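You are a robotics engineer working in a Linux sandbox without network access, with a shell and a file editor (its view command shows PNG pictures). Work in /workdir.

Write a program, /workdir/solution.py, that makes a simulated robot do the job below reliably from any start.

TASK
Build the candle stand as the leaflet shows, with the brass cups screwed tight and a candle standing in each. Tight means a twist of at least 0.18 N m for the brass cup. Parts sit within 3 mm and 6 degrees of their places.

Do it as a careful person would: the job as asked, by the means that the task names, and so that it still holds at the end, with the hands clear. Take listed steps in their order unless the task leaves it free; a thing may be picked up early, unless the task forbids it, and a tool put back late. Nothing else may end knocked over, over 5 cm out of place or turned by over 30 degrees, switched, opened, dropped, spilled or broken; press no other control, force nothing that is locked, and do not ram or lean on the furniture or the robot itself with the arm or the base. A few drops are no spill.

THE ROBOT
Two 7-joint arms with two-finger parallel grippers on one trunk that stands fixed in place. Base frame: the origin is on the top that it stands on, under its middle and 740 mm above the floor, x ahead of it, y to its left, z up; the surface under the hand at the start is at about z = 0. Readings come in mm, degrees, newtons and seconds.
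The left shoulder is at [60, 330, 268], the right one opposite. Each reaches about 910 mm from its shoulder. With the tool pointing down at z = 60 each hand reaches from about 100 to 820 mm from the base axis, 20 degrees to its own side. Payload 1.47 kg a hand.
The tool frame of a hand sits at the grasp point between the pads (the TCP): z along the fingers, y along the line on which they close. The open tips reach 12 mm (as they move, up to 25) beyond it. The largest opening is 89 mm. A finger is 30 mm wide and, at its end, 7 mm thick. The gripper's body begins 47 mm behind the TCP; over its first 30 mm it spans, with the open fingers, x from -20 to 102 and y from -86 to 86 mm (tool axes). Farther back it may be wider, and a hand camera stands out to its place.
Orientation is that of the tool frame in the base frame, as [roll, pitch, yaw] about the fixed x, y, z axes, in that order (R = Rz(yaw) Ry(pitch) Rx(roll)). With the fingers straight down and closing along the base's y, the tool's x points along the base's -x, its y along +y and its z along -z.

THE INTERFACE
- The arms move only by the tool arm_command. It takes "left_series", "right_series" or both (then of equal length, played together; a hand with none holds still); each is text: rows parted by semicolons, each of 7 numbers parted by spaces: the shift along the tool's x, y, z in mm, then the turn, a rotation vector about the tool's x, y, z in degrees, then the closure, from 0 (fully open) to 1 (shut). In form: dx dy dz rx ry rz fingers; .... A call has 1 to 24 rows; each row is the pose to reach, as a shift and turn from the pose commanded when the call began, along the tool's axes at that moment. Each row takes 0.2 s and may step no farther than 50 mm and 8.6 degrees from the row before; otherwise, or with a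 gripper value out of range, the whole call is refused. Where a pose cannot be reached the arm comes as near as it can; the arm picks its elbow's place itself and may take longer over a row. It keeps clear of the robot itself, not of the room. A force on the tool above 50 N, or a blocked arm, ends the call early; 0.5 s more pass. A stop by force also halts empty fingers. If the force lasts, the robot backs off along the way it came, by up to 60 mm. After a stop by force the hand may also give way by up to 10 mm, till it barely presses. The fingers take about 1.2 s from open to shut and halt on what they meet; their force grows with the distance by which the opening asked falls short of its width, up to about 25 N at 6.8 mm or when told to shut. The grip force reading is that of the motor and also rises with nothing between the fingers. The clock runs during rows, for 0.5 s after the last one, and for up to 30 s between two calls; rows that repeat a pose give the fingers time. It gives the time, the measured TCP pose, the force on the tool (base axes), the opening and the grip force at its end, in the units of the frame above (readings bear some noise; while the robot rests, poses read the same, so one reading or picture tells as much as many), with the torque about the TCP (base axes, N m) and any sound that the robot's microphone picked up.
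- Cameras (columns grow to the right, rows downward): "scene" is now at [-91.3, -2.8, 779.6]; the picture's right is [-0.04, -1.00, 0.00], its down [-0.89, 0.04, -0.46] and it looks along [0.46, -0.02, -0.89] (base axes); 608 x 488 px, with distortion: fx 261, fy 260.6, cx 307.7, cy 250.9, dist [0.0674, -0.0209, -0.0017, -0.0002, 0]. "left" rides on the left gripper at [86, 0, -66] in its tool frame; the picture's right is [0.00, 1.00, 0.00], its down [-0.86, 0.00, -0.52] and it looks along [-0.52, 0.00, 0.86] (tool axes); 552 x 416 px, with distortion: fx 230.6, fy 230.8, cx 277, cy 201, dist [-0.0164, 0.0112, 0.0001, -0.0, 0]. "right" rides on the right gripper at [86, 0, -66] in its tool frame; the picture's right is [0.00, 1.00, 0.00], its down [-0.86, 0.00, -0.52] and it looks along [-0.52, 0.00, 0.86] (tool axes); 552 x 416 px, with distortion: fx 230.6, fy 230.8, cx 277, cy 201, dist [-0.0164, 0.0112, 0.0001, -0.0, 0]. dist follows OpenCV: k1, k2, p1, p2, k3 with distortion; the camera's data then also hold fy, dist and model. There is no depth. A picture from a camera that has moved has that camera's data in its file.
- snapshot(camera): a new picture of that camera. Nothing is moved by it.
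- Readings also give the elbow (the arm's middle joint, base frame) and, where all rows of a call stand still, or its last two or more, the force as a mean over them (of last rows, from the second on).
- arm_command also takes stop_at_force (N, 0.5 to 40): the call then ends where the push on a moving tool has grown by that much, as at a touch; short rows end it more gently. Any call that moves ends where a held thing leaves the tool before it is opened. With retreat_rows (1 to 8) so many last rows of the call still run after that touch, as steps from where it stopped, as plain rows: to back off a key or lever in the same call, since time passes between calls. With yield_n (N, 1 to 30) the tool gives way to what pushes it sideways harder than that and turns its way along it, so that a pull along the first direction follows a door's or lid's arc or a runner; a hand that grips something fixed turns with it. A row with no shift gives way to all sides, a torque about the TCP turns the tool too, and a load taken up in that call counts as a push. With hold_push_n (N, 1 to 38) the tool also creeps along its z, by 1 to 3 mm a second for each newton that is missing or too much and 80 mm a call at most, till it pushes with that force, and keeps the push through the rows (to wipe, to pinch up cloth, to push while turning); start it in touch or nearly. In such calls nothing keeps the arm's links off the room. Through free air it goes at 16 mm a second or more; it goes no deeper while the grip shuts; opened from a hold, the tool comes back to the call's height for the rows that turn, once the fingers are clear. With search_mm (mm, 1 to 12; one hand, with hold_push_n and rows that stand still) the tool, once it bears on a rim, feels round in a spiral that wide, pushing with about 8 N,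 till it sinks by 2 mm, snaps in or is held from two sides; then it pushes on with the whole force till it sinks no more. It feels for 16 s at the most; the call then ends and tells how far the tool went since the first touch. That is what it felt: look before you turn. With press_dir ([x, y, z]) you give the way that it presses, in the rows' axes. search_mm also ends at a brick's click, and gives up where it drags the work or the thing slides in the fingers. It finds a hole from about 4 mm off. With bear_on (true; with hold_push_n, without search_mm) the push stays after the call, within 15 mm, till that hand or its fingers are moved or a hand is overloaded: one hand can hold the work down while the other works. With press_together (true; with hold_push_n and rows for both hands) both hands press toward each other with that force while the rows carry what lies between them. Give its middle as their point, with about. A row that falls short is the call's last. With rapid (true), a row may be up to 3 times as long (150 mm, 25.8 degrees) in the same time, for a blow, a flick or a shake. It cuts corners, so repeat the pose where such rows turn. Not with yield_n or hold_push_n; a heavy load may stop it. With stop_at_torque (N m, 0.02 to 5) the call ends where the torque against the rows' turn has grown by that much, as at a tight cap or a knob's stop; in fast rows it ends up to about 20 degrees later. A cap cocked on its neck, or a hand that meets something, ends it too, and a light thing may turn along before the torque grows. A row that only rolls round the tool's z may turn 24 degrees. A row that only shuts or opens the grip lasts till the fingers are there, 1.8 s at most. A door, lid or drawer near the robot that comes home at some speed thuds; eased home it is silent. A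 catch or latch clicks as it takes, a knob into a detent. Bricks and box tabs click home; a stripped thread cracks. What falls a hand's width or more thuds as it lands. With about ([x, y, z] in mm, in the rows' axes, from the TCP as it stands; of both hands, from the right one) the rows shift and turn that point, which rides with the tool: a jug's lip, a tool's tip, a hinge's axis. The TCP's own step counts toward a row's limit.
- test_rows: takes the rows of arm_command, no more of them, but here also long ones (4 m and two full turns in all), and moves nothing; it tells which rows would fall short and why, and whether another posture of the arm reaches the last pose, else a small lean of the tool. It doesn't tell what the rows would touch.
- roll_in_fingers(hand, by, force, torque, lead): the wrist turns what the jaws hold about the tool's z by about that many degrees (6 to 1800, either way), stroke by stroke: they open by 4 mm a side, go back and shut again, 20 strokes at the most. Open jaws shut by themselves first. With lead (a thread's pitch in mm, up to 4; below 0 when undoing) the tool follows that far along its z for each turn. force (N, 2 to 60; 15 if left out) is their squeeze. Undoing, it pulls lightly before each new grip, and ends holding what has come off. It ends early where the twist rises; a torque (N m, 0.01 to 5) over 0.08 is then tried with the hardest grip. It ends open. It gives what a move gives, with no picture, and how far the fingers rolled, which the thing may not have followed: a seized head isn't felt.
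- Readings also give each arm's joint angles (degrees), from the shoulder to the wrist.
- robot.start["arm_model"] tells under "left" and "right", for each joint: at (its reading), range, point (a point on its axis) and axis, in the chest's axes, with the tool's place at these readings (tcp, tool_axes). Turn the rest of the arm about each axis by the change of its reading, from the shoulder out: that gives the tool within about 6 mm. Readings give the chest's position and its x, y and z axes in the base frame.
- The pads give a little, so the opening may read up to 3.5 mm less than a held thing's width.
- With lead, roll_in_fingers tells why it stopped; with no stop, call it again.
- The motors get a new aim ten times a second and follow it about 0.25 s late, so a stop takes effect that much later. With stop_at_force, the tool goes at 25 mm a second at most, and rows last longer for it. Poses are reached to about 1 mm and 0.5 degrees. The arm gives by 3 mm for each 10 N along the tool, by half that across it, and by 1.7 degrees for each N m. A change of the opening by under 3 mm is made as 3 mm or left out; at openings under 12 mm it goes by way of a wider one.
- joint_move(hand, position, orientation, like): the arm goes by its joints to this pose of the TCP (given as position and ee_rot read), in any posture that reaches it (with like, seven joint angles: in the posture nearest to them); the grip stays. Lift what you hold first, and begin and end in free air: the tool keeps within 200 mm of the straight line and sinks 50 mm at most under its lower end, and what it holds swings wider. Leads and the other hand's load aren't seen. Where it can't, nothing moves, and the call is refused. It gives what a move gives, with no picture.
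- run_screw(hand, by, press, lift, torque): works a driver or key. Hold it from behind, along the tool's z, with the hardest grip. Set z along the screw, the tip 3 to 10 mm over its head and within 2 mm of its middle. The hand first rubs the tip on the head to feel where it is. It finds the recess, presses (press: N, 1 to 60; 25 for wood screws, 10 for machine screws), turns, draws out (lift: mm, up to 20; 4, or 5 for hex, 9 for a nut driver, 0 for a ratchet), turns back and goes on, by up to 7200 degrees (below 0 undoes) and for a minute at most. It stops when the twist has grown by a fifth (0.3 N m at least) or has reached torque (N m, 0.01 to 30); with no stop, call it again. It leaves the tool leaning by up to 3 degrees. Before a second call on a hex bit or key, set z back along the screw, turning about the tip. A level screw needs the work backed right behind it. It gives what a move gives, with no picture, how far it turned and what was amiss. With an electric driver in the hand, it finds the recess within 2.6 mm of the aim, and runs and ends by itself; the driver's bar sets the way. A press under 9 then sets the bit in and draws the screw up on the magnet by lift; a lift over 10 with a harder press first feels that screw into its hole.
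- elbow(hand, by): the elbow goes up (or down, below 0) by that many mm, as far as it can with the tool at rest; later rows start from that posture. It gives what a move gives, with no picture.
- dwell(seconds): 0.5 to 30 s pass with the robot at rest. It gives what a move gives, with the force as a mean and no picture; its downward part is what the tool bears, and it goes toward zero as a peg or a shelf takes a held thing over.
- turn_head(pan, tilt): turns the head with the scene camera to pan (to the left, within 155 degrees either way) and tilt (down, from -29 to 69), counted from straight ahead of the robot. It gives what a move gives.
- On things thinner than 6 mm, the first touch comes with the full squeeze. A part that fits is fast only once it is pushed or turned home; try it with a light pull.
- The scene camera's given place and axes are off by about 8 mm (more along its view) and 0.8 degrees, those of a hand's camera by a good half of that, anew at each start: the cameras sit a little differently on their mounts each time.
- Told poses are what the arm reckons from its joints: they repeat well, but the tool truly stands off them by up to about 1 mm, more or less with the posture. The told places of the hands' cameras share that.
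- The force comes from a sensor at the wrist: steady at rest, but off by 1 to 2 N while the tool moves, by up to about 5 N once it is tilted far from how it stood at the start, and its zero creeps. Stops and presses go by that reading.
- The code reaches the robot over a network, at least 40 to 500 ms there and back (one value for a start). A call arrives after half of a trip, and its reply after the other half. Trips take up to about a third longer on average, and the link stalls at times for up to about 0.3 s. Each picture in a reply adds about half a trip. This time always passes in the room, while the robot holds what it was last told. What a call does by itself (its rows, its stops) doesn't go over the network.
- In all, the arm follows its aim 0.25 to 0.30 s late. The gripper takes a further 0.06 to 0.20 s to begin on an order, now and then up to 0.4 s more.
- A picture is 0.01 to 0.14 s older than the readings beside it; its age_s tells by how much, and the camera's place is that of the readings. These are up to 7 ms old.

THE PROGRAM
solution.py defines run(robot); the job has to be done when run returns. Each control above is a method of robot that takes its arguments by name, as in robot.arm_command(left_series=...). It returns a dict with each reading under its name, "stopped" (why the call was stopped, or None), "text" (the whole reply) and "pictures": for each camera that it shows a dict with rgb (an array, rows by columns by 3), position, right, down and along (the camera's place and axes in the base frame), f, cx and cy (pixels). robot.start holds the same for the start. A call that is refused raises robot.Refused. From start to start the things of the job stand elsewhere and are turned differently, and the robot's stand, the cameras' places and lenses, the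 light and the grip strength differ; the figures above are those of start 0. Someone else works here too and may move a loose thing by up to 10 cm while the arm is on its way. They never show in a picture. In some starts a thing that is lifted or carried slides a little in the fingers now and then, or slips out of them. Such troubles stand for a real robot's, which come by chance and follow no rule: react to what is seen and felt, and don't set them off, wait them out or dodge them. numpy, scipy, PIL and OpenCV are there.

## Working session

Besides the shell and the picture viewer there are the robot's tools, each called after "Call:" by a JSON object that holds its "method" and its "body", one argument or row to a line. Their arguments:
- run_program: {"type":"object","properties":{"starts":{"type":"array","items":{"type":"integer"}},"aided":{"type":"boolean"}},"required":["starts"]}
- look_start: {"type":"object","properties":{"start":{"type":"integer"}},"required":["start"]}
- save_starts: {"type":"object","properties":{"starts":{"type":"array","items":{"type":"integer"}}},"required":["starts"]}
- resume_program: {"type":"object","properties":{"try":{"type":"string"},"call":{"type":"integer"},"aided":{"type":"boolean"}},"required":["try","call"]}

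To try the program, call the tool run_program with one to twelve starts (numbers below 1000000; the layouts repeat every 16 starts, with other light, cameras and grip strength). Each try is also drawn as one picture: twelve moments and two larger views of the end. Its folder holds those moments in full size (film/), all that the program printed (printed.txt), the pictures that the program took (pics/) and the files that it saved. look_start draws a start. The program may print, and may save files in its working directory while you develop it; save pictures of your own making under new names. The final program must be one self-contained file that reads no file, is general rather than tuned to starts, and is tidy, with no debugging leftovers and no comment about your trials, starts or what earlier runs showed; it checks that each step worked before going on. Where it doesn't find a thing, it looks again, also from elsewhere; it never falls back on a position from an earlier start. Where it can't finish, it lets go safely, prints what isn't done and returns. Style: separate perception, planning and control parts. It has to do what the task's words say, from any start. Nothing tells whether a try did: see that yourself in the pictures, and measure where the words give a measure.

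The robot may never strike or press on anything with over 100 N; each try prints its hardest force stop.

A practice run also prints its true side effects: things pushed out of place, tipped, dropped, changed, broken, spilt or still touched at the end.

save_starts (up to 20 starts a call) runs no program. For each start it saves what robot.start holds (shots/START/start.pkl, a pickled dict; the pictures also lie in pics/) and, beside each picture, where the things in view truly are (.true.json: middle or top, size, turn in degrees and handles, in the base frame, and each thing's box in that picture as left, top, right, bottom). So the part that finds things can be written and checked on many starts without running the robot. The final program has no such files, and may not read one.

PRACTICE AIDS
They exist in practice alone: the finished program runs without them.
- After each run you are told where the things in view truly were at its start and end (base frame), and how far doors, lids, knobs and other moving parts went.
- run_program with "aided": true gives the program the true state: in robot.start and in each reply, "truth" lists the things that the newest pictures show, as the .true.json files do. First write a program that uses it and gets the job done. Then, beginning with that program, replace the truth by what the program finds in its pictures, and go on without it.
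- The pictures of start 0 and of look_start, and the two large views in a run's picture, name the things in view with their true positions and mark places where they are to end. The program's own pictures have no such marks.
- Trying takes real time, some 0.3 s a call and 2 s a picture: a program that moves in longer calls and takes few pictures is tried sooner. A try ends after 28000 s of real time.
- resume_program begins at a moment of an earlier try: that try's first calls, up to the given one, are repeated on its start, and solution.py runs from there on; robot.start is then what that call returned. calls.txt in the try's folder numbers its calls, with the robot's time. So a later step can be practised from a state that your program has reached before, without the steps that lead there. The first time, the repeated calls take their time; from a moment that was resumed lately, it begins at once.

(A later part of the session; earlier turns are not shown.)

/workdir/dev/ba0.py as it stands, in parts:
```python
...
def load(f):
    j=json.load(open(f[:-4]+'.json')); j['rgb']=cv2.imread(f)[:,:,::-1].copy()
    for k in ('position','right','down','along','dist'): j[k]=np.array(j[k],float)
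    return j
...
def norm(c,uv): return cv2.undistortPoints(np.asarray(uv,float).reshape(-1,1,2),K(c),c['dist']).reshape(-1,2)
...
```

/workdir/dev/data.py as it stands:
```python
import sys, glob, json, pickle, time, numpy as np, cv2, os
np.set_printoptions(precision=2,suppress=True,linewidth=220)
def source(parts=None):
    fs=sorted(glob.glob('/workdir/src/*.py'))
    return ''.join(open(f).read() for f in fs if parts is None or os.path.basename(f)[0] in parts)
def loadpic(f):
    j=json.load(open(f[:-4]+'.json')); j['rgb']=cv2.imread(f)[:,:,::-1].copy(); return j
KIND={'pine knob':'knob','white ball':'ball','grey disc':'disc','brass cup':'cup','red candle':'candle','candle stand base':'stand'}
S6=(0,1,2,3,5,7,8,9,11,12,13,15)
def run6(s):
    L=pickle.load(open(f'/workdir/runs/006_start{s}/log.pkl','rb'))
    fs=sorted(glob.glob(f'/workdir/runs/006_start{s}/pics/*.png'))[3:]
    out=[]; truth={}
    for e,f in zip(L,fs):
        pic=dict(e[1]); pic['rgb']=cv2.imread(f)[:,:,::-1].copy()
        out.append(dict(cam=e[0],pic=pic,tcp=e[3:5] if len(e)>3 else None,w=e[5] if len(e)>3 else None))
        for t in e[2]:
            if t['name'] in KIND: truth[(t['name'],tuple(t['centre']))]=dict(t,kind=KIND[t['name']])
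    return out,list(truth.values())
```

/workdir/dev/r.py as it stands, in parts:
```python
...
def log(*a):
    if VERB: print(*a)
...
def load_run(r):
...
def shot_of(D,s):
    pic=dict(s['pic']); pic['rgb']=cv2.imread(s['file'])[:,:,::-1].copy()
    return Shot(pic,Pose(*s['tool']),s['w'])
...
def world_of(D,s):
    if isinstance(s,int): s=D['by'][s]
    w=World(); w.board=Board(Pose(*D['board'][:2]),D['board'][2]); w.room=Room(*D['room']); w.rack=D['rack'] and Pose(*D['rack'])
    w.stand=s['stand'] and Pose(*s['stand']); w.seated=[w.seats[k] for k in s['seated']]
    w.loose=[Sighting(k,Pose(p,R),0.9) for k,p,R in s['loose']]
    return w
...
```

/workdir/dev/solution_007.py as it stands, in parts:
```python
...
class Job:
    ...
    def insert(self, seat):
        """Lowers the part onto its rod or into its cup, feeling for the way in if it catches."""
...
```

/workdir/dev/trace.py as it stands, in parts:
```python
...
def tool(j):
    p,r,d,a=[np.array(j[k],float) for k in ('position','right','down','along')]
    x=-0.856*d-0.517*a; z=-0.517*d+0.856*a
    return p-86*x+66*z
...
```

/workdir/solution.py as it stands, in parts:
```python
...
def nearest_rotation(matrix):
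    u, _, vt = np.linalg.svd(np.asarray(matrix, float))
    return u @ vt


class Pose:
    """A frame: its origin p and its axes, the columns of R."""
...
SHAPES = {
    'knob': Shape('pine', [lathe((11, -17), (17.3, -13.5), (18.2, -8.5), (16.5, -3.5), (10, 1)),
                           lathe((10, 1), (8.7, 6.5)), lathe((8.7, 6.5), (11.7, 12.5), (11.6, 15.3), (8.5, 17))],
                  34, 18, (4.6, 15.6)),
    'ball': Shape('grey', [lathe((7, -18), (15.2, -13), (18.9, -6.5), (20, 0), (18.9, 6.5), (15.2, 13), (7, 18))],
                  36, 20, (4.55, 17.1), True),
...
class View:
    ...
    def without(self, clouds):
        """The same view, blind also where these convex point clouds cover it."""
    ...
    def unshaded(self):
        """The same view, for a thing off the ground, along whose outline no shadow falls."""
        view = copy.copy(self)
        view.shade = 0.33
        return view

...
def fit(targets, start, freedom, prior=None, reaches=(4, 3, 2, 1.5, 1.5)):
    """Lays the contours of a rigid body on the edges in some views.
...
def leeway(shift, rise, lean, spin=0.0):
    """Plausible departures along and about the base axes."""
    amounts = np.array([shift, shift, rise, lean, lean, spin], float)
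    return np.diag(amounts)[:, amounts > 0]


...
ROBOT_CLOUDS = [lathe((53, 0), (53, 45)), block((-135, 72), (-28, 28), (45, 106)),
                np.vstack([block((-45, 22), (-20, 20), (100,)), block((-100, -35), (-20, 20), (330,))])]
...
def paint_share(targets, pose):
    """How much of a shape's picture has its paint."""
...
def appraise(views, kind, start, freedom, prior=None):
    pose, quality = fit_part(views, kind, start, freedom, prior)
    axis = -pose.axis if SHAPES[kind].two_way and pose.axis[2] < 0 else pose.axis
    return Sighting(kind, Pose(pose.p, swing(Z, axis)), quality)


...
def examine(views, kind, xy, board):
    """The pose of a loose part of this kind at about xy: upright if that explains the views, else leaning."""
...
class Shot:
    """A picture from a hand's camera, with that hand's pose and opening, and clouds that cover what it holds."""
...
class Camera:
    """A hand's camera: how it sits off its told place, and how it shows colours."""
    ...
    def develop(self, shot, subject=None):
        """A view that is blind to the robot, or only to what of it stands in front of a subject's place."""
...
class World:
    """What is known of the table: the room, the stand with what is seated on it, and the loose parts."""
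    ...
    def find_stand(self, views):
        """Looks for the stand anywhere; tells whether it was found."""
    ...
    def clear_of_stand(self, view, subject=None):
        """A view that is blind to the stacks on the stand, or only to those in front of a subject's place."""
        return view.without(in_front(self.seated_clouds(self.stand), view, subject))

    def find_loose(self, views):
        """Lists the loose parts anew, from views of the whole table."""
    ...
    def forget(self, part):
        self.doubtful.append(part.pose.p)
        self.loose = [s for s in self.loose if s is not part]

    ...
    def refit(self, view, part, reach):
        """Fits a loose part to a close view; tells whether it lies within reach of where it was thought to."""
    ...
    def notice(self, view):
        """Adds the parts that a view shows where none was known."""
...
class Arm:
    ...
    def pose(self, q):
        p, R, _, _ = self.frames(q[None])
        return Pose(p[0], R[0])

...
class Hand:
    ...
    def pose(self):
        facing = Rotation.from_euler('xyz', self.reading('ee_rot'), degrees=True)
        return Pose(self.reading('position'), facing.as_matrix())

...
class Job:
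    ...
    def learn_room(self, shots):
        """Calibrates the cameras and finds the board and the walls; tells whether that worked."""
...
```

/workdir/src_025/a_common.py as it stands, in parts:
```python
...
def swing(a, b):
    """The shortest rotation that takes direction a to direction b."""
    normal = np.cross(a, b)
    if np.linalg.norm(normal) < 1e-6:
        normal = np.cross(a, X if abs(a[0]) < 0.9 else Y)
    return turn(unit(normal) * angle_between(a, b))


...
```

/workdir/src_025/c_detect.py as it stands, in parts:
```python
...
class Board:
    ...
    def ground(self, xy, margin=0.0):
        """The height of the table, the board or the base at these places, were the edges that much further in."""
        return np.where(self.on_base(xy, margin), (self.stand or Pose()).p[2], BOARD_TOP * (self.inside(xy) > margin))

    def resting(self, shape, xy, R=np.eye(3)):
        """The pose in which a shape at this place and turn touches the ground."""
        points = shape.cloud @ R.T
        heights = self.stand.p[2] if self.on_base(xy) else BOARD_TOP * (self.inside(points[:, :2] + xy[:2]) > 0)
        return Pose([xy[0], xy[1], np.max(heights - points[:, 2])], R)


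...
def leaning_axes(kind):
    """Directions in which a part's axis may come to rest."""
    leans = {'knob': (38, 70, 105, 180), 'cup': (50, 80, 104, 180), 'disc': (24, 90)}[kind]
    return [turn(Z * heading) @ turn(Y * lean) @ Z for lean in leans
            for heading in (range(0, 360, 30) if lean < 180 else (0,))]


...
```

```bash
cd /workdir && cat dev/build.py && cat dev/hook.py && sed -n '1,60p' dev/n1.py; ls runs/025_start109/pics | grep png | head -50 | tr '\n' ' '; cat runs/025_start109/pics/061_left.json
```

```text
import sys,glob,re
src=''.join(open(f).read() for f in sorted(glob.glob('/workdir/src/*.py')))
if 'final' in sys.argv: src=''.join(l for l in src.splitlines(True) if not l.rstrip().endswith('#DEV'))
else: src+=open('/workdir/dev/hook.py').read()+''.join(open(a).read() for a in sys.argv[1:])
open('/workdir/solution.py','w').write(src); compile(src,'solution.py','exec'); print(len(src.splitlines()),'lines')


import time as _time, pickle as _pickle, traceback as _tb
np.set_printoptions(precision=1, suppress=True, linewidth=250)
_L = dict(f=None, job=None, n=2, t0=_time.time(), shots=[], calls=0, sb=[])
def log(*a):
    if _L['f'] is None: _L['f'] = open('log.txt', 'w', buffering=1)
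    t = _L['job'].link.readings['clock'] if _L['job'] else 0
    if a[0] == 'SETBACK': _L['sb'].append('%.0f %s' % (t, str(a[1])[:60]))
    print('%.0f' % t, *a, file=_L['f'])
def log_call(link, control, args):
    _L['calls'] += 1
    r = link.readings; side = args.get('hand') or [k for k in args if k.endswith('_series')][0].split('_')[0]
    extra = [l[:170] for l in r['text'].split('\n') if not l.startswith(('left_', 'right_', 'clock', 'chest', 'head', 'left joints', 'right joints', 'truth'))]
    opts = {k: v for k, v in args.items() if k not in ('hand', 'position', 'orientation', 'like', 'press_dir') and not k.endswith('_series')}
    log('  .', _L['calls'], control[:5], side[0], r[side + '_position'], 'w', r[side + '_width'], 'F', r[side + '_ft_force'], 'q', np.round(r[side + '_joint angles']).astype(int), opts or '', *extra)
def log_shot(hand, reply):
    _L['n'] += 1; _L['calls'] += 1
    job = _L['job']; ld = job.load
    truth = [(t['name'], t['centre'], t['yaw'], t['tilt']) for t in reply.get('truth', [])]
    pic = {k: v for k, v in reply['pictures'][hand.side].items() if k != 'rgb'}
    w = job.world
    _L['shots'].append(dict(n=_L['n'], side=hand.side, pic=pic, tool=(hand.pose.p, hand.pose.R), w=hand.opening, truth=truth,
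        load=ld and (ld.kind, ld.grip.p, ld.grip.R), stand=w.stand and (w.stand.p, w.stand.R), seated=[w.seats.index(s) for s in w.seated],
        loose=[(s.kind, s.pose.p, s.pose.R) for s in w.loose], clock=job.link.readings['clock'], rider=w.rider))
    near = [t for t in truth if np.linalg.norm(np.array(t[1][:2]) - hand.pose.p[:2]) < 40 or t[0].endswith('base')]
    log('  pic', _L['n'], hand.side[0], *['%s%s y%.0f T%s' % (t[0].split()[-1], [int(v) for v in t[1]], t[2], t[3]) for t in near])
    _dump()
def _dump():
    job = _L['job']; w = job.world
    _pickle.dump(dict(shots=_L['shots'], cams={s: (c.mount, c.tint) for s, c in job.cameras.items()},
        board=w.board and (w.board.pose.p, w.board.pose.R, w.board.half), room=w.room and (w.room.far, w.room.right, w.room.left, w.room.leaflet), rack=w.rack and (w.rack.p, w.rack.R)), open('shots.pkl', 'wb'))
def log_world(w):
    log('WORLD stand', w.stand.p, 'tilt %.1f' % w.stand.tilt, 'missing', w.missing(), *['%s%s T%.0f q%.2f' % (s.kind, s.pose.p.round().astype(int), s.pose.tilt, s.quality) for s in w.loose])
def log_begin(job):
    _L['job'] = job
def log_end(job):
    _dump()
    print('t %.0f wall %.0f cpu %.0f' % (job.link.readings['clock'], _time.time() - _L['t0'], _time.process_time()), *_L['sb'][:16], sep='|')
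class _Abort(Exception): pass
_log0, _run0 = log, run
def log(*a):
    _log0(*a)
    if _L['job'] and (len(_L['sb']) > _L.get('most', 12) or _L['job'].link.readings['clock'] > _L.get('until', 1400) or sum('tight' in s for s in _L['sb']) > 1): raise _Abort()
def run(robot):
    try: _run0(robot)
    except _Abort:
        print('ABORTED'); log_end(_L['job'])
from r import *
import r
r.VERB=False
import re
rng=np.random.default_rng(0)
pos=[];neg=[]
def scores(w,view,kind,pose):
    view=w.clear_of_stand(view,pose.p)
    if kind=='candle' and pose.tilt<30: seen=examine_candle([view],pose)
    else:
        lean=8 if pose.tilt>0 or kind=='ball' else 0
        seen=appraise([view],kind,pose,leeway(5,0.15,lean))
    e=fit([(view.unshaded(),SHAPES[kind])],seen.pose,leeway(0.1,0,0),reaches=(1.5,))[1]
    return e,seen.quality,np.linalg.norm(seen.pose.p-pose.p)
for run in sorted(glob.glob('/workdir/runs/01[23]_start*'))[int(sys.argv[1])::2]:
    name=run.split('/')[-1]; D=load_run(name); L=open(run+'/log.txt').read().split('\n')
    for i,l in enumerate(L):
        if ' refit ' in l:
            n=int(re.search(r'pic (\d+)',L[i-1]).group(1)); s=D['by'][n]; w=world_of(D,s); tool=Pose(*s['tool'])
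            kind=l.split()[2]
            part=min([p for p in w.loose if p.kind==kind],key=lambda l:np.linalg.norm((l.pose.p-tool.p)[:2]))
            v=D['cam'][s['side']].develop(shot_of(D,s),part.pose.p)
            tr=min([np.linalg.norm(np.array(t[1])-part.pose.p) for t in s['truth'] if KIND.get(t[0])==kind],default=99)
            e,q,d=scores(w,v,kind,part.pose)
            pos.append((name,n,kind,e,q,d,tr))
            for k in range(3):
                a=rng.uniform(0,6.3); rad=rng.uniform(9,70); p=part.pose.shifted(np.array([np.cos(a),np.sin(a),0])*rad)
                e,q,d=scores(w,v,kind,p); neg.append((name,n,kind,e,q,d,rad))
pickle.dump((pos,neg),open('n1_%s.pkl'%sys.argv[1],'wb'))
000_left.png 000_right.png 000_scene.png 004_left.png 006_left.png 009_left.png 011_left.png 014_left.png 017_left.png 021_right.png 023_right.png 026_right.png 028_right.png 031_right.png 034_right.png 040_right.png 052_right.png 058_left.png 061_left.png 067_left.png 069_left.png 078_left.png 080_left.png 085_left.png 090_left.png 096_left.png 098_left.png 106_left.png 109_left.png 113_left.png 120_left.png 127_right.png 133_left.png 135_left.png 142_right.png 148_left.png 150_left.png 157_right.png 162_left.png 165_left.png 172_left.png 175_left.png 178_left.png 182_left.png 187_left.png 189_left.png 197_left.png 199_left.png 202_left.png 209_left.png {"position": [518.5, -75.1, 155.2], "right": [-0.9662, -0.2578, -0.0023], "down": [-0.2219, 0.8269, 0.5167], "along": [-0.1313, 0.4998, -0.8562], "f": 230.6, "cx": 277.0, "cy": 201.0, "fy": 230.8, "dist": [-0.0164, 0.0112, 0.0001, -0.0, 0], "model": "radial", "age_s": 0.03}
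```

```bash
cd /workdir && sed -n '1165,1210p;1333,1480p;1596,1645p' solution.py
```

```text
class Obstacles:
    balls: np.ndarray
    idle_arm: np.ndarray    # the robot may refuse to come near it, so it is best given a wide berth
    boxes: list
    board: Board
    top: float      # height of the tallest thing on the table

    def box_gap(self, points):
        return np.min([box_distance(pose.local(points), half) for pose, half in self.boxes], axis=0)

    def hand_gap(self, p, R, opening):
        """For each pose of a hand, its distance from the obstacles; far below 0 where it meets the ground."""
        middles, halves = hand_boxes(opening)
        corners = (middles[:, None] + halves[:, None] * block((-1, 1), (-1, 1), (-1, 1))).reshape(-1, 3)
        points = p[:, None] + np.vstack([corners, tip_points(opening)]) @ R.transpose(0, 2, 1)
        gap = self.box_gap(points).min(1)
        local = (self.balls[:, :3] - p[:, None]) @ R
        pose, ball = np.nonzero(np.linalg.norm(local + Z * 75, axis=2) < 160 + self.balls[:, 3])
        np.minimum.at(gap, pose, box_distance(local[pose, ball, None] - middles, halves).min(1) - self.balls[ball, 3])
        return np.where(ground_gap(self.board, points).min(1) < 1.0, -100.0, gap)

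    def ball_gap(self, balls):
        """For each set of spheres (n x m x 4), its distance from the obstacles."""
        return np.minimum(balls_apart(balls, self.balls), (self.box_gap(balls[..., :3]) - balls[..., 3]).min(1))


def obstacles_of(world, idle_arm, but_part=None, but_rod=None, but_stand=False):
    """All that a working arm must keep clear of; before the first survey, a cautious guess."""
    room = world.room or Room(730.0, -540.0, 650.0, (730.0, 0.0, 0.0))
    wide = (-2000, 2000)
    boxes = [box((room.far - 20, 2000), wide, wide), box((-2000, -340), wide, wide),
             box(wide, (-2000, room.right + 20), wide), box(wide, (room.left + 300, 2000), wide)]
    foot, *span = room.leaflet
    if span[1] > span[0]:
        boxes.append(box((-12, 120), (span[0] - 10, span[1] + 10), (-60, 320), Pose([foot, 0, 0], turn(Y * 22))))
    things = [part_balls(s.kind, s.pose) for s in world.loose if s is not but_part]
    if world.stand and not but_stand:
        boxes.append(box((-152, 152), (-44, 44), (-BASE_HEIGHT, 1), world.stand))
        things += [rod_balls(world.stand, rod) for rod in range(3) if rod != but_rod]
        things += [part_balls(seat.kind, pose) for seat, pose in world.on_stand(world.stand) if seat.rod != but_rod]
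    if world.rack:
        boxes.append(box(*np.outer(RACK_HALF, (-1, 1)), (-RACK_TOP, 1), world.rack))
    tops = [pose.p[2] + SHAPES[seat.kind].height / 2 + 10 for seat, pose in world.on_stand(world.stand or Pose())]
    return Obstacles(np.vstack(things + [BODY_BALLS, idle_arm + (0, 0, 0, 15)]), idle_arm, boxes,
                     world.board or Board(Pose(), np.full(2, 2000.0)), max(tops + [160.0]))


@dataclass
class Dive:
    """A way down to a goal: from a hover at cruising height by way of a pose near the goal."""
    cost: float
    hover: Pose
    near: Pose
    goal: Pose
    posture: np.ndarray     # at the hover


def plan_dives(arm, goals, backs, obstacles, opening, hang, now, margin=MARGINS[0]):
    """Rates the dives to some goals, which are approached from goal + back; None where there is no way.

    hang is how far the hand and its load reach below the TCP; now is the arm's present posture.
    """
    p, R = np.array([goal.p for goal in goals]), np.array([goal.R for goal in goals])
    near = p + backs
    hover = np.c_[near[:, :2], np.maximum(near[:, 2] + 20, obstacles.top + 25 + hang)]
    q, valid = arm.reach(hover, R)
    postures, gap = q, arm.gap(q, obstacles, opening)
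    cost = np.abs(q[:, 6]) / 150 + np.abs(q - now).max(1) / 200 + np.abs(q[:, 4]) / 90
    for place in [hover + (near - hover) * k for k in (0.34, 0.67, 1)] + [near + (p - near) * k for k in (0.4, 0.7, 1)]:
        q, reached = arm.follow(q, place, R)
        valid &= reached
        gap = np.minimum(gap, arm.gap(q, obstacles, opening))
    apart = np.minimum(*(balls_apart(arm.balls(ends, whole=True), obstacles.idle_arm) for ends in (postures, q)))
    cost += 4 * np.clip(1 - gap / 16, 0, 1) ** 2 + np.clip(88 - apart, 0, 40) / 2.5     # tight spots
    cost += np.clip(q[:, 3] - 155, 0, 30) / 8 + np.clip(110 - q[:, 3], 0, 90) / 40      # a folded or stretched elbow
    cost += np.clip(15 - np.abs(q[:, 5]), 0, 15) / 10                                   # a straight wrist
    return [Dive(cost[k], Pose(hover[k], R[k]), Pose(near[k], R[k]), goals[k], postures[k])
            if valid[k] and gap[k] > margin else None for k in range(len(goals))]


@dataclass
class Hold:
    """Where a part can be held: the height along its axis that the pads close on, and its width there."""
    line: float
    width: float
    band: tuple = (-np.inf, np.inf)     # heights that the pads must keep between


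HOLDS = {'knob': [Hold(-8.5, 36)], 'ball': [Hold(0, 40)], 'disc': [Hold(0, 48)],
         'cup': [Hold(12, 29, (-2.5, np.inf)), Hold(-13, 17.4, (-np.inf, -8.5))],
         'candle': [Hold(25, 22, (-10, np.inf))]}
MOST_TOOL_LEAN = 55.0


@dataclass
class Grasp:
    cost: float
    tool: Pose
    grip: Pose      # the part in tool axes
    width: float
    rough: bool = False     # serves only to move the part to a better place

    @property
    def opening(self):
        return self.width + 18

    def holds(self, opening):
        """Whether fingers that stop at this opening have the part as meant; a rough grasp may turn it."""
        less, more = (0.45 * self.width, 9) if self.rough else (4.5, 2.5)
        return -less < opening - self.width < more


def pad_grips(hold, pitch):
    """The poses of a tool, in a part's frame, that hold it at this pitch, with their costs; best first."""
    R, tip, grips = turn(Y * pitch) @ DOWN, finger_tip(hold.width), []
    for aside, inset in itertools.product((0, -4, 4, -8, 8, -10, 10), (14, 11, 8.5, 7, 6, 5, 4)):
        tool = Pose(Z * hold.line - R @ (aside, 0, tip - inset), R)
        heights = tool.apply(block((-15, 15), (0,), (tip,)))[:, 2]
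        if hold.band[0] < heights.min() and heights.max() < hold.band[1]:
            firmness = min(inset, 15 - abs(aside))
            grips.append((0.5 * max(0, 6 - firmness) + 0.08 * (14 - inset) + 0.2 * abs(aside), tool))
    return sorted(grips, key=lambda grip: grip[0])


def deep_and_shallow(grips):
    """The best of some grips, and the next one in line with it that takes the part less deeply."""
    shallow = [(cost, tool) for cost, tool in grips if cost > grips[0][0] + 0.55 and tool.p[0] == grips[0][1].p[0]]
    return grips[:1] + shallow[:1]


def grasps(part, board):
    """The ways to take a loose part that keep the fingers off the ground, best first."""
    found, two_way = [], SHAPES[part.kind].two_way
    for end in (1, -1) if two_way else (1,):
        axis = end * part.pose.axis
        tilt = angle_between(axis, Z)
        frame = turn(Z * np.degrees(np.arctan2(axis[1], axis[0]))) @ turn(Y * tilt)
        pitches = {pitch for pitch in (*np.arange(-180, 180, 7.5), tilt, -tilt) if abs(pitch) <= 90 or not two_way}
        for hold, pitch in itertools.product(HOLDS[part.kind], pitches):
            grips = pad_grips(hold, pitch) if abs(abs(pitch) - tilt) <= MOST_TOOL_LEAN else []
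            tips = np.vstack([tip_points(hold.width), tip_points(hold.width + 18)])
            tips = np.array([tool.apply(tips) for _, tool in grips])
            for spin in range(0, 360, 15) if grips else ():
                body = Pose(part.pose.p, frame @ turn(Z * spin))
                R = body.R @ grips[0][1].R
                lean = angle_between(R[:, 2], -Z)
                if lean > MOST_TOOL_LEAN:
                    continue
                clear = ground_gap(board, body.apply(tips)).min(1) > 2.2
                for cost, tool in deep_and_shallow(list(itertools.compress(grips, clear))):
                    cost += 0.05 * lean + 0.08 * abs(pitch) + 1.5 * (abs(pitch) > 1) + 3 * abs(R[2, 1])
                    found.append(Grasp(cost, body @ tool, tool.inverse(), hold.width))
    return sorted(found + rough_grasps(part, board), key=lambda grasp: grasp.cost)


def rough_grasps(part, board):
    """The ways to take a ball or a toppled part however it lies; best with the pads along or across its axis."""
    if part.kind != 'ball' and part.pose.tilt < 30:
        return []
    found, cloud = [], SHAPES[part.kind].cloud @ part.pose.R.T
    for heading, lean, inset in itertools.product(range(0, 360, 15), (0, -20, 20, -38, 38), (9, 6, 4)):
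        R = turn(Z * heading) @ turn(Y * lean) @ DOWN
        width = np.ptp(cloud @ R[:, 1])
        tool = Pose(part.pose.p + R @ (0, (cloud @ R[:, 1]).max() - width / 2, inset - finger_tip(width)), R)
        skew = abs(np.sin(np.radians(2 * angle_between(part.pose.axis, R[:, 1])))) * (part.kind != 'ball')
        if width < 52 and ground_gap(board, tool.apply(tip_points(width + 18))).min() > 2:
            cost = 12 + 0.05 * abs(lean) - 0.3 * inset + 8 * skew
            found.append(Grasp(cost, tool, tool.inverse() @ part.pose, width, rough=True))
    return found


def way_in(tool):
    """The offset from which a tool approaches a part: from above, but never across the fingers."""
    across = tool.R[:, 1]
    return APPROACH * unit(Z - across * across[2])


def way_to(kind, tool):
    return way_in(tool) * (1.3 if kind == 'candle' else 1.0)


def off_body(kind, place):
    """The level shift that takes a part far enough from the robot's body to be lifted; mostly none."""
    low = BODY_BALLS[BODY_BALLS[:, 2] < 300]
    away = (place - low[:, :3]) * (1, 1, 0)
    gaps = np.linalg.norm(away, axis=1) - low[:, 3] - SHAPES[kind].radius
    return unit(away[gaps.argmin()]) * np.clip(40 - gaps.min(), 0, 35)


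def off_ground(board, tool, width):
    """A tool pose, raised as far as its fingers need to keep off the ground when they close on this width."""
    tips = tool.apply(np.vstack([tip_points(width), tip_points(width + 18)]))
    return tool.shifted(Z * max(0.0, 2 - ground_gap(board, tips).min()))



@dataclass
class Fetch:
    """How to take a part; the cost includes the way on to its seat, or to a place where it can be taken anew."""
    cost: float
    side: str
    rest: int       # where the other arm waits
    part: Sighting
    grasp: Grasp
    dive: Dive
    margin: float


def alike(a, b):
    return np.linalg.norm(a.p - b.p) < 25 and np.linalg.norm(turn_vector(a.R @ b.R.T)) < 20


def plan_fetch(arm, world, part, seat, idle_arm, rest, now, barred, margin):
    """The best way for one arm to take a part for a seat, or None. Barred are tool poses that did not work."""
    picking = obstacles_of(world, idle_arm, but_part=part)
    seating = obstacles_of(world, idle_arm, but_part=part, but_rod=seat.rod)
    options = [grasp for grasp in grasps(part, world.ground) if not any(alike(grasp.tool, pose) for pose in barred)]
    doubt = 5 * sum(np.linalg.norm(pose.p - part.pose.p) < 50 for pose in barred)
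    onward, best = {}, None

    def onward_cost(grasp):
        key = pitch_of(grasp.grip) // 30 if grasp.rough else tuple(np.round([*grasp.grip.p, *grasp.grip.axis], 1))
        if key not in onward:
            dives = [] if grasp.rough else plan_seating(arm, world, seat, grasp.grip, grasp.width, seating, now)
            detour = 0 if dives else 10
            dives = dives or plan_set_down(arm, world, part.kind, grasp.grip, grasp.width, picking, now)
            onward[key] = dives[0].cost + detour if dives else np.inf
        return onward[key]

    for _, group in itertools.groupby(enumerate(options), lambda option: option[0] // 48):
        group = [grasp for _, grasp in group]
        if best and group[0].cost + 1.5 > best.cost:
            break
        backs = np.array([way_to(part.kind, g.tool) for g in group])
        opening = max(g.opening for g in group)
        dives = plan_dives(arm, [g.tool for g in group], backs, picking, opening, hang_of(part.kind), now, margin)
        for grasp, dive in zip(group, dives):
            if dive and (best is None or grasp.cost + dive.cost < best.cost):
                cost = grasp.cost + dive.cost + onward_cost(grasp)
                if cost < (best.cost if best else np.inf):
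                    best = Fetch(cost, arm.side, rest, part, grasp, dive, margin)
    return best and replace(best, cost=best.cost + doubt)
```

```bash
cd /workdir && cat > dev/y1.py <<'EOF'
import sys,glob,json,cv2,numpy as np
sys.path.insert(0,'/workdir')
from solution import *
np.set_printoptions(precision=1,suppress=True,linewidth=200)
run='/workdir/runs/025_start109/pics/'
def shot(n,opening):
    f=glob.glob(run+'%03d_*.png'%n)[0]; j=json.load(open(f[:-4]+'.json')); j['rgb']=cv2.imread(f)[...,::-1].copy()
    p,r,d,a=[np.array(j[k],float) for k in ('position','right','down','along')]
    x=-0.856*d-0.517*a; z=-0.517*d+0.856*a
    return f.split('_')[-1][:-4],Shot(j,Pose(p-86*x+66*z,nearest_rotation(np.c_[x,r,z])),opening)
shots={'left':[],'right':[]}
for n in (4,6,9,11,14,17,21,23,26,28,31,34):
    s,h=shot(n,88.7); shots[s].append(h)
job=Job.__new__(Job); job.cameras={s:Camera() for s in shots}; job.world=w=World()
print(job.learn_room(shots))
views=[job.cameras[s].develop(h) for s in shots for h in shots[s]]
w.find_stand(views); w.find_loose(views)
for s in w.loose: print(s.kind,s.pose.p,'T%.0f q%.2f'%(s.pose.tilt,s.quality))
part=min([s for s in w.loose if s.kind=='knob'],key=lambda s:np.linalg.norm(s.pose.p[:2]-(497,8)))
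for n,reach in ((58,15),(61,6),(127,15),(133,15),(135,6),(142,15),(148,15),(150,6),(157,15),(162,15),(165,6)):
    s,h=shot(n,54); v=job.cameras[s].develop(h,part.pose.p)
    vv=w.clear_of_stand(v,part.pose.p)
    seen=appraise([vv],'knob',part.pose,leeway(5,0.15,8 if part.pose.tilt>0 else 0))
    af=examine([vv],'knob',seen.pose.p,w.ground)
    edges = fit([(vv.unshaded(), SHAPES['knob'])], seen.pose, leeway(0.1, 0, 0), reaches=(1.5,))[1]
    before=part.pose
    ok=w.refit(v,part,reach)
    print(n,s,'from',before.p,'T%.0f'%before.tilt,'seen',seen.pose.p,'T%.0f q%.2f'%(seen.pose.tilt,seen.quality),'paint %.2f edges %.2f'%(paint_share([(vv,SHAPES['knob'])],seen.pose),edges),'afresh',af.pose.p,'T%.0f q%.2f'%(af.pose.tilt,af.quality),ok,'-> T%.0f'%part.pose.tilt)
    if not ok: w.forget(part)
    w.notice(v.without(ROBOT_CLOUDS))
    near=[s for s in w.loose if np.linalg.norm(s.pose.p[:2]-(497,8))<90]
    print('    ',*['%s%s T%.0f q%.2f'%(s.kind,s.pose.p.round(),s.pose.tilt,s.quality) for s in near])
    k=[s for s in near if s.kind=='knob']
    if k: part=k[0]
EOF
python3 dev/y1.py
```

```text
True
knob [495.9   9.1  25.8] T0 q0.99
knob [340.2 354.8  26.1] T0 q0.98
knob [254.5 256.6  25.9] T0 q0.97
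ball [ 358.2 -336.1   26.8] T0 q1.00
ball [380.2 -43.   26.4] T0 q0.95
ball [ 296.6 -421.3   27. ] T0 q0.94
disc [ 223.  -396.6   19. ] T0 q0.86
disc [57.1 85.5  9.9] T0 q0.85
disc [ 140.8 -220.7   23.8] T89 q0.81
cup [ 449.5 -130.    26.6] T0 q0.93
cup [534.6  72.9  27.1] T0 q0.89
cup [ 540.1 -105.7   27.2] T0 q0.89
candle [ 508.8 -252.4   67.7] T0 q0.84
candle [ 509.4 -372.1   67.9] T0 q0.80
candle [ 509.1 -312.3   67.6] T0 q0.77
58 left from [495.9   9.1  25.8] T0 seen [496.2   8.9  25.8] T0 q0.98 paint 0.79 edges 0.96 afresh [496.3   8.8  25.9] T0 q0.98 True -> T0
     knob[496.   9.  26.] T0 q0.99 cup[535.  73.  27.] T0 q0.89
61 left from [496.2   8.9  25.8] T0 seen [496.    9.5  25.7] T0 q0.44 paint 0.35 edges 0.72 afresh [499.1   4.7  26.7] T33 q0.56 True -> T33
     knob[499.   5.  27.] T33 q0.99 cup[535.  73.  27.] T0 q0.89
127 right from [499.1   4.7  26.7] T33 seen [496.8   7.7  26.7] T25 q0.55 paint 0.73 edges 0.55 afresh [494.9  10.3  26. ] T0 q1.00 True -> T0
     knob[495.  10.  26.] T0 q0.99 cup[535.  73.  27.] T0 q0.89
133 left from [494.9  10.3  26. ] T0 seen [496.2   9.   26. ] T0 q0.99 paint 0.81 edges 0.97 afresh [496.2   9.   25.9] T0 q0.99 True -> T0
     knob[496.   9.  26.] T0 q0.99 cup[535.  73.  27.] T0 q0.89
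135 left from [496.2   9.   26. ] T0 seen [496.   9.  26.] T0 q0.48 paint 0.37 edges 0.71 afresh [498.8   4.4  25.9] T34 q0.63 True -> T34
     knob[499.   4.  26.] T34 q0.99 cup[535.  73.  27.] T0 q0.89
142 right from [498.8   4.4  25.9] T34 seen [497.2   8.1  25.9] T34 q0.68 paint 0.78 edges 0.70 afresh [494.3  11.3  26. ] T0 q1.00 True -> T0
     knob[494.  11.  26.] T0 q0.99 cup[535.  73.  27.] T0 q0.89
148 left from [494.3  11.3  26. ] T0 seen [496.3   9.   26. ] T0 q0.98 paint 0.79 edges 0.98 afresh [496.3   9.   25.9] T0 q0.98 True -> T0
     knob[496.   9.  26.] T0 q0.99 cup[535.  73.  27.] T0 q0.89
150 left from [496.3   9.   26. ] T0 seen [495.9   9.3  26. ] T0 q0.47 paint 0.36 edges 0.73 afresh [496.8   4.3  25. ] T35 q0.60 True -> T35
     knob[497.   4.  25.] T35 q0.99 cup[535.  73.  27.] T0 q0.89
157 right from [496.8   4.3  25. ] T35 seen [495.5   7.2  25. ] T36 q0.68 paint 0.78 edges 0.68 afresh [494.5  11.9  26. ] T0 q1.00 True -> T0
     knob[494.  12.  26.] T0 q0.99 cup[535.  73.  27.] T0 q0.89
162 left from [494.5  11.9  26. ] T0 seen [496.2   9.1  25.9] T0 q0.98 paint 0.78 edges 0.97 afresh [496.2   9.1  25.9] T0 q0.98 True -> T0
     knob[496.   9.  26.] T0 q0.99 cup[535.  73.  27.] T0 q0.89
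165 left from [496.2   9.1  25.9] T0 seen [496.2   8.5  25.9] T0 q0.54 paint 0.42 edges 0.75 afresh [495.6   3.1  26.4] T33 q0.59 True -> T0
     knob[496.   9.  26.] T0 q0.99 cup[535.  73.  27.] T0 q0.89
```

```bash
cd /workdir && cat dev/r.py | head -70; ls runs | sed 's/_start.*//' | sort | uniq -c; ls runs/*/shots.pkl | wc -l; grep -n "refit\|DEV" src/d_world.py; grep -h " refit " runs/016_start*/log.txt | head -5; nproc
```

```text
# replay helpers
import sys; sys.path.insert(0,'/workdir/dev')
from data import *
def log(*a):
    if VERB: print(*a)
VERB=True
exec(source('abcde'))
def load_run(r):
    D=pickle.load(open(f'/workdir/runs/{r}/shots.pkl','rb')); D['run']=r
    D['cam']={}
    for s,(m,t) in D['cams'].items():
        c=Camera(); c.mount,c.tint,c.slack=m,t,1.5; D['cam'][s]=c
    fs=sorted(glob.glob(f'/workdir/runs/{r}/pics/*.png'),key=lambda f:int(f.split('/')[-1].split('_')[0]))
    fs=[f for f in fs if not f.split('/')[-1].startswith('000')]
    for s,f in zip(D['shots'],fs): s['file']=f
    D['by']={s['n']:s for s in D['shots']}
    return D
def shot_of(D,s):
    pic=dict(s['pic']); pic['rgb']=cv2.imread(s['file'])[:,:,::-1].copy()
    return Shot(pic,Pose(*s['tool']),s['w'])
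def view_of(D,s):
    if isinstance(s,int): s=D['by'][s]
    return D['cam'][s['side']].develop(shot_of(D,s))
def world_of(D,s):
    if isinstance(s,int): s=D['by'][s]
    w=World(); w.board=Board(Pose(*D['board'][:2]),D['board'][2]); w.room=Room(*D['room']); w.rack=D['rack'] and Pose(*D['rack'])
    w.stand=s['stand'] and Pose(*s['stand']); w.seated=[w.seats[k] for k in s['seated']]
    w.loose=[Sighting(k,Pose(p,R),0.9) for k,p,R in s['loose']]
    return w
def zoom(v,items,at,half=None,S=400,txt='',gain=1.4):
    c=v.project(at); half=half or 34*v.scale(at); s=S/2/half
    M=np.array([[-s,0,S/2+s*c[0]],[0,-s,S/2+s*c[1]]])
    src=np.clip(v.rgb[:,:,::-1]*gain,0,255).astype(np.uint8); src[v.blind>0,0]=np.minimum(src[v.blind>0,0],200)+50
    im=cv2.warpAffine(src,M,(S,S),flags=cv2.INTER_CUBIC)
    for k,(sh,pose) in enumerate(items):
        P,N,B=contour(v,sh,pose)
        for p in v.project(P): cv2.circle(im,tuple((M@np.r_[p,1]).round().astype(int)),1,[(255,0,255),(0,255,0),(0,255,255)][k%3],-1)
    cv2.putText(im,txt,(3,12),0,0.42,(0,255,255))
    return im
def grid(ims,cols,out='/workdir/dev/v.png'):
    ims=list(ims)
    while len(ims)%cols: ims.append(np.zeros_like(ims[0]))
    cv2.imwrite(out,np.vstack([np.hstack(ims[k:k+cols]) for k in range(0,len(ims),cols)]))
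def held_truth(s):
    tool=Pose(*s['tool']); c=[t for t in s['truth'] if KIND.get(t[0])==s['load'][0] and np.linalg.norm(tool.p-t[1])<70]
    return c and (tool.local(c[0][1]),c[0][3])
      1 002
      1 003
      1 004
      3 005
     12 006
      3 007
      2 008
      4 009
      8 010
      8 011
      6 012
     12 013
     12 014
      4 015
     12 016
     12 017
     12 018
      3 019
      2 020
     12 021
      4 022
      4 023
      2 024
     12 025
92
153:        log('find_stand', [round(f[1], 2) for f in fits], pose and pose.p, pose and round(pose.tilt, 1))  #DEV
169:        log('track', pose.p - self.stand.p, there.p - pose.p, 'sup %.2f %.2f' % (support, rod_support), 'rod', there.apply(X * ROD_SPOTS[rod]))  #DEV
186:            if start == 0: log('rod-check', seat, 'q %.2f h %.1f' % (quality, (pose.p - home.p) @ home.axis))  #DEV
191:        log('  best q %.2f' % best, height)  #DEV
231:    def refit(self, view, part, reach):
243:        log('refit', part.kind, seen.pose.p, seen.pose.p - part.pose.p, 'tilt %.0f/%.0f e %.2f q %.2f' % (part.pose.tilt, seen.pose.tilt, edges, seen.quality))  #DEV
262:                log('noticed', seen.kind, seen.pose.p, 'tilt %.0f q %.2f' % (seen.pose.tilt, seen.quality))  #DEV
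80 refit knob [463.6 176.6  25.9] [ 0.3 -0.3 -0. ] tilt 0/0 e 0.97 q 0.99
82 refit knob [464.1 176.1  25.9] [ 0.5 -0.5 -0. ] tilt 0/0 e 0.93 q 0.92
99 refit knob [464.2 177.7  25.9] [ 0.1  0.2 -0. ] tilt 0/0 e 0.98 q 0.99
101 refit knob [464.5 177.   25.9] [ 0.4 -0.7  0. ] tilt 0/0 e 0.95 q 0.93
136 refit knob [419.4 277.7  26. ] [ 0.1 -0.1 -0. ] tilt 0/0 e 0.99 q 0.99
2
```

```bash
cd /workdir/dev && cat > y2.py <<'EOF'
from r import *
import r,re,os
r.VERB=False
rng=np.random.default_rng(0); out=[]
def edges(view,s): return fit([(view.unshaded(),SHAPES[s.kind])],s.pose,leeway(0.1,0,0),reaches=(1.5,))[1]
def trial(w,view,kind,pose):
    lean=8 if pose.tilt>0 or kind=='ball' else 0
    seen=appraise([view],kind,pose,leeway(5,0.15,lean))
    if seen.quality>=(0.9 if pose.tilt>0 else 0.6): return None
    af=examine([view],kind,seen.pose.p,w.ground)
    return [(s.pose.p,s.pose.tilt,s.quality,edges(view,s)) for s in (seen,af)]
runs=[d for d in sorted(glob.glob('/workdir/runs/0[12]*_start*')) if os.path.exists(d+'/shots.pkl') and d.split('/')[-1][:3]>='012']
for run in runs[int(sys.argv[1])::2]:
    name=run.split('/')[-1]
    try: D=load_run(name); L=open(run+'/log.txt').read().split('\n')
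    except Exception as e: print(name,e); continue
    for i,l in enumerate(L):
        if ' refit ' in l and 'candle' not in l:
            m=re.search(r'pic (\d+)',L[i-1])
            if not m: continue
            n=int(m.group(1)); s=D['by'].get(n)
            if not s or 'file' not in s or not s['truth']: continue
            w=world_of(D,s); tool=Pose(*s['tool']); kind=l.split()[2]
            part=min([p for p in w.loose if p.kind==kind],key=lambda l:np.linalg.norm((l.pose.p-tool.p)[:2]))
            c=[t for t in s['truth'] if KIND.get(t[0])==kind]
            if not c: continue
            t=min(c,key=lambda t:np.linalg.norm(np.array(t[1])-part.pose.p))
            if np.linalg.norm(np.array(t[1])-part.pose.p)>20: continue
            v=w.clear_of_stand(D['cam'][s['side']].develop(shot_of(D,s),part.pose.p),part.pose.p)
            res=trial(w,v,kind,part.pose)
            if res: out.append(('real',name,n,kind,part.pose.tilt,t[1],t[3],res))
            if kind!='ball' and (part.pose.tilt>20 or rng.random()<0.06):
                axis=Z if part.pose.tilt>20 else leaning_axes(kind)[rng.integers(24)]
                wrong=w.ground.resting(SHAPES[kind],part.pose.p,swing(Z,axis))
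                res=trial(w,v,kind,wrong)
                if res: out.append(('wrong',name,n,kind,wrong.tilt,t[1],t[3],res))
    print(name,len(out),flush=True)
pickle.dump(out,open('y2_%s.pkl'%sys.argv[1],'wb'))
EOF
(OMP_NUM_THREADS=1 python3 y2.py 0 > y2a.txt 2>&1 & OMP_NUM_THREADS=1 python3 y2.py 1 > y2b.txt 2>&1; wait); tail -3 y2a.txt y2b.txt
```

```text
tail: option used in invalid context -- 3
```

```bash
cd /workdir/dev && tail -n 2 y2a.txt; tail -n 2 y2b.txt; python3 - <<'EOF'
import pickle,numpy as np
out=pickle.load(open('y2_0.pkl','rb'))+pickle.load(open('y2_1.pkl','rb'))
print(len(out))
for tag,name,n,kind,t0,tp,tt,(s,a) in out:
    if a[2]>s[2]+0.07:
        flag='' if a[3]>s[3] else '  <<< edges worse'
        if tag=='real' or flag or a[2]<0.75:
            print(tag,name,n,kind,'prior T%.0f true T%s'%(t0,tt),'| seen T%.0f q%.2f e%.2f d%.1f'%(s[1],s[2],s[3],np.linalg.norm(s[0]-tp)),'| afresh T%.0f q%.2f e%.2f d%.1f'%(a[1],a[2],a[3],np.linalg.norm(a[0]-tp)),flag)
print(sum(o[0]=='wrong' for o in out), sum(o[0]=='wrong' and o[7][1][2]>o[7][0][2]+0.07 for o in out))
EOF
cd /workdir && sed -i "s|'afresh',af.pose.p,'T%.0f q%.2f'%(af.pose.tilt,af.quality)|'afresh',af.pose.p,'T%.0f q%.2f e%.2f'%(af.pose.tilt,af.quality,fit([(vv.unshaded(), SHAPES['knob'])], af.pose, leeway(0.1, 0, 0), reaches=(1.5,))[1])|" dev/y1.py && python3 dev/y1.py | grep from
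```

```text
023_start97 115
024_start98 119
023_start91 246
024_start95 246
365
real 012_start0 58 disc prior T22 true T24 | seen T23 q0.82 e0.82 d1.9 | afresh T26 q0.96 e0.93 d2.3 
wrong 013_start20 28 knob prior T0 true T27 | seen T0 q0.21 e0.34 d3.2 | afresh T36 q0.65 e0.83 d5.0 
wrong 016_start21 33 knob prior T0 true T38 | seen T0 q0.32 e0.37 d2.0 | afresh T46 q0.72 e0.79 d1.6 
wrong 016_start21 35 knob prior T0 true T38 | seen T0 q0.37 e0.44 d1.9 | afresh T40 q0.73 e0.76 d2.0 
real 016_start21 37 knob prior T38 true T0 | seen T36 q0.60 e0.60 d7.2 | afresh T0 q1.00 e0.99 d1.1 
real 016_start21 106 cup prior T101 true T105 | seen T119 q0.38 e0.47 d3.3 | afresh T104 q0.92 e0.79 d3.5 
real 016_start21 155 cup prior T104 true T105 | seen T110 q0.43 e0.49 d2.5 | afresh T103 q0.88 e0.82 d3.5 
real 016_start50 36 knob prior T38 true T0 | seen T32 q0.55 e0.58 d9.7 | afresh T0 q0.96 e0.96 d0.9 
wrong 016_start52 31 knob prior T0 true T27 | seen T0 q0.14 e0.26 d3.3 | afresh T30 q0.60 e0.81 d1.6 
real 016_start52 101 cup prior T103 true T0 | seen T99 q0.47 e0.48 d1.5 | afresh T0 q0.89 e0.86 d0.5 
wrong 016_start55 46 knob prior T0 true T105 | seen T0 q0.27 e0.34 d2.3 | afresh T103 q0.65 e0.82 d1.8 
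real 016_start55 48 knob prior T38 true T0 | seen T40 q0.17 e0.19 d17.9 | afresh T29 q0.63 e0.63 d2.5 
wrong 016_start55 48 knob prior T0 true T0 | seen T0 q0.22 e0.26 d13.7 | afresh T79 q0.73 e0.76 d10.3 
real 016_start58 59 ball prior T52 true T121 | seen T52 q0.76 e0.78 d1.0 | afresh T80 q0.88 e0.91 d0.9 
wrong 017_start68 28 knob prior T0 true T27 | seen T0 q0.27 e0.38 d3.2 | afresh T30 q0.73 e0.83 d1.4 
real 017_start72 46 disc prior T19 true T20 | seen T23 q0.84 e0.86 d1.6 | afresh T20 q0.91 e0.91 d1.5 
real 020_start79 30 knob prior T0 true T0 | seen T0 q0.58 e0.65 d1.6 | afresh T0 q0.70 e0.75 d1.1 
real 023_start129 26 knob prior T35 true T0 | seen T34 q0.68 e0.77 d4.5 | afresh T0 q1.00 e1.00 d1.3 
real 023_start129 33 knob prior T42 true T0 | seen T38 q0.18 e0.23 d10.0 | afresh T0 q0.49 e0.67 d1.2 
wrong 023_start129 33 knob prior T0 true T0 | seen T0 q0.20 e0.30 d6.5 | afresh T0 q0.49 e0.66 d1.2 
real 023_start97 29 knob prior T76 true T0 | seen T62 q0.12 e0.20 d3.1 | afresh T0 q0.48 e0.75 d1.1 
real 024_start98 16 knob prior T0 true T0 | seen T0 q0.17 e0.30 d16.2 | afresh T0 q0.90 e0.91 d7.0 
real 012_start9 71 ball prior T0 true T0 | seen T1 q0.88 e0.85 d2.1 | afresh T0 q0.98 e0.97 d0.6 
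real 013_start21 33 knob prior T37 true T38 | seen T36 q0.69 e0.76 d1.5 | afresh T38 q0.76 e0.78 d2.6 
real 013_start21 35 knob prior T90 true T105 | seen T91 q0.16 e0.30 d10.1 | afresh T174 q0.52 e0.54 d3.3 
wrong 013_start21 35 knob prior T0 true T105 | seen T0 q0.44 e0.47 d8.8 | afresh T176 q0.53 e0.53 d3.1 
real 013_start21 42 knob prior T106 true T105 | seen T106 q0.81 e0.77 d3.2 | afresh T111 q0.89 e0.86 d0.7 
real 013_start21 45 knob prior T90 true T105 | seen T74 q0.83 e0.86 d3.6 | afresh T110 q0.94 e0.89 d1.8 
real 013_start21 47 knob prior T110 true T105 | seen T105 q0.81 e0.74 d1.4 | afresh T107 q0.98 e0.94 d3.1 
real 013_start21 49 knob prior T90 true T105 | seen T77 q0.83 e0.84 d3.6 | afresh T112 q0.95 e0.94 d1.6 
real 013_start21 50 knob prior T77 true T105 | seen T82 q0.58 e0.59 d3.6 | afresh T110 q0.83 e0.83 d1.0 
real 013_start21 53 knob prior T90 true T105 | seen T101 q0.83 e0.74 d4.0 | afresh T111 q0.96 e0.90 d1.5 
real 013_start28 57 ball prior T37 true T38 | seen T39 q0.72 e0.75 d2.4 | afresh T38 q0.96 e0.99 d1.6 
real 013_start41 29 knob prior T51 true T0 | seen T45 q0.39 e0.50 d5.5 | afresh T0 q0.82 e0.88 d1.5 
real 014_start21 30 knob prior T38 true T38 | seen T37 q0.67 e0.76 d1.5 | afresh T40 q0.75 e0.77 d2.3 
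wrong 014_start21 30 knob prior T0 true T38 | seen T0 q0.37 e0.44 d2.1 | afresh T44 q0.75 e0.80 d1.9 
real 014_start21 32 knob prior T38 true T0 | seen T35 q0.56 e0.57 d6.7 | afresh T0 q1.00 e0.99 d0.6 
wrong 014_start28 28 knob prior T38 true T0 | seen T39 q0.25 e0.35 d6.3 | afresh T0 q0.59 e0.71 d1.4 
real 014_start32 77 cup prior T0 true T0 | seen T0 q0.16 e0.20 d13.2 | afresh T0 q0.97 e0.95 d3.5 
real 016_start43 46 knob prior T110 true T105 | seen T108 q0.88 e0.78 d0.4 | afresh T109 q0.97 e0.91 d2.6 
real 016_start49 19 knob prior T0 true T0 | seen T0 q0.08 e0.12 d13.1 | afresh T0 q0.97 e0.97 d2.8 
wrong 016_start56 30 knob prior T0 true T105 | seen T0 q0.25 e0.28 d3.2 | afresh T105 q0.60 e0.59 d1.3 
wrong 016_start56 31 knob prior T0 true T105 | seen T0 q0.24 e0.27 d2.7 | afresh T107 q0.73 e0.78 d1.4 
wrong 016_start56 34 knob prior T0 true T105 | seen T0 q0.23 e0.26 d3.4 | afresh T110 q0.74 e0.78 d2.1 
real 016_start56 67 disc prior T18 true T20 | seen T18 q0.83 e0.86 d2.2 | afresh T21 q0.94 e0.94 d2.3 
real 016_start60 23 knob prior T0 true T0 | seen T0 q0.11 e0.18 d11.8 | afresh T0 q1.00 e0.99 d1.1 
real 016_start60 113 cup prior T102 true T105 | seen T106 q0.74 e0.72 d3.0 | afresh T104 q0.85 e0.84 d3.2 
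wrong 017_start69 30 knob prior T0 true T38 | seen T0 q0.30 e0.36 d4.1 | afresh T42 q0.69 e0.74 d2.6 
real 017_start69 32 knob prior T105 true T105 | seen T107 q0.79 e0.81 d0.9 | afresh T111 q0.95 e0.95 d0.9 
real 017_start73 56 ball prior T60 true T80 | seen T61 q0.13 e0.16 d7.4 | afresh T79 q0.99 e0.99 d1.0 
real 017_start73 58 ball prior T79 true T80 | seen T79 q0.85 e0.88 d1.2 | afresh T80 q0.93 e0.95 d1.8 
real 017_start75 53 ball prior T79 true T100 | seen T79 q0.84 e0.87 d0.6 | afresh T59 q0.91 e0.90 d1.5 
220 216
58 left from [495.9   9.1  25.8] T0 seen [496.2   8.9  25.8] T0 q0.98 paint 0.79 edges 0.96 afresh [496.3   8.8  25.9] T0 q0.98 e0.96 True -> T0
61 left from [496.2   8.9  25.8] T0 seen [496.    9.5  25.7] T0 q0.44 paint 0.35 edges 0.72 afresh [499.1   4.7  26.7] T33 q0.56 e0.60 True -> T33
127 right from [499.1   4.7  26.7] T33 seen [496.8   7.7  26.7] T25 q0.55 paint 0.73 edges 0.55 afresh [494.9  10.3  26. ] T0 q1.00 e1.00 True -> T0
133 left from [494.9  10.3  26. ] T0 seen [496.2   9.   26. ] T0 q0.99 paint 0.81 edges 0.97 afresh [496.2   9.   25.9] T0 q0.99 e0.98 True -> T0
135 left from [496.2   9.   26. ] T0 seen [496.   9.  26.] T0 q0.48 paint 0.37 edges 0.71 afresh [498.8   4.4  25.9] T34 q0.63 e0.64 True -> T34
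142 right from [498.8   4.4  25.9] T34 seen [497.2   8.1  25.9] T34 q0.68 paint 0.78 edges 0.70 afresh [494.3  11.3  26. ] T0 q1.00 e0.99 True -> T0
148 left from [494.3  11.3  26. ] T0 seen [496.3   9.   26. ] T0 q0.98 paint 0.79 edges 0.98 afresh [496.3   9.   25.9] T0 q0.98 e0.98 True -> T0
150 left from [496.3   9.   26. ] T0 seen [495.9   9.3  26. ] T0 q0.47 paint 0.36 edges 0.73 afresh [496.8   4.3  25. ] T35 q0.60 e0.60 True -> T35
157 right from [496.8   4.3  25. ] T35 seen [495.5   7.2  25. ] T36 q0.68 paint 0.78 edges 0.68 afresh [494.5  11.9  26. ] T0 q1.00 e0.99 True -> T0
162 left from [494.5  11.9  26. ] T0 seen [496.2   9.1  25.9] T0 q0.98 paint 0.78 edges 0.97 afresh [496.2   9.1  25.9] T0 q0.98 e0.97 True -> T0
165 left from [496.2   9.1  25.9] T0 seen [496.2   8.5  25.9] T0 q0.54 paint 0.42 edges 0.75 afresh [495.6   3.1  26.4] T33 q0.59 e0.60 True -> T0
```

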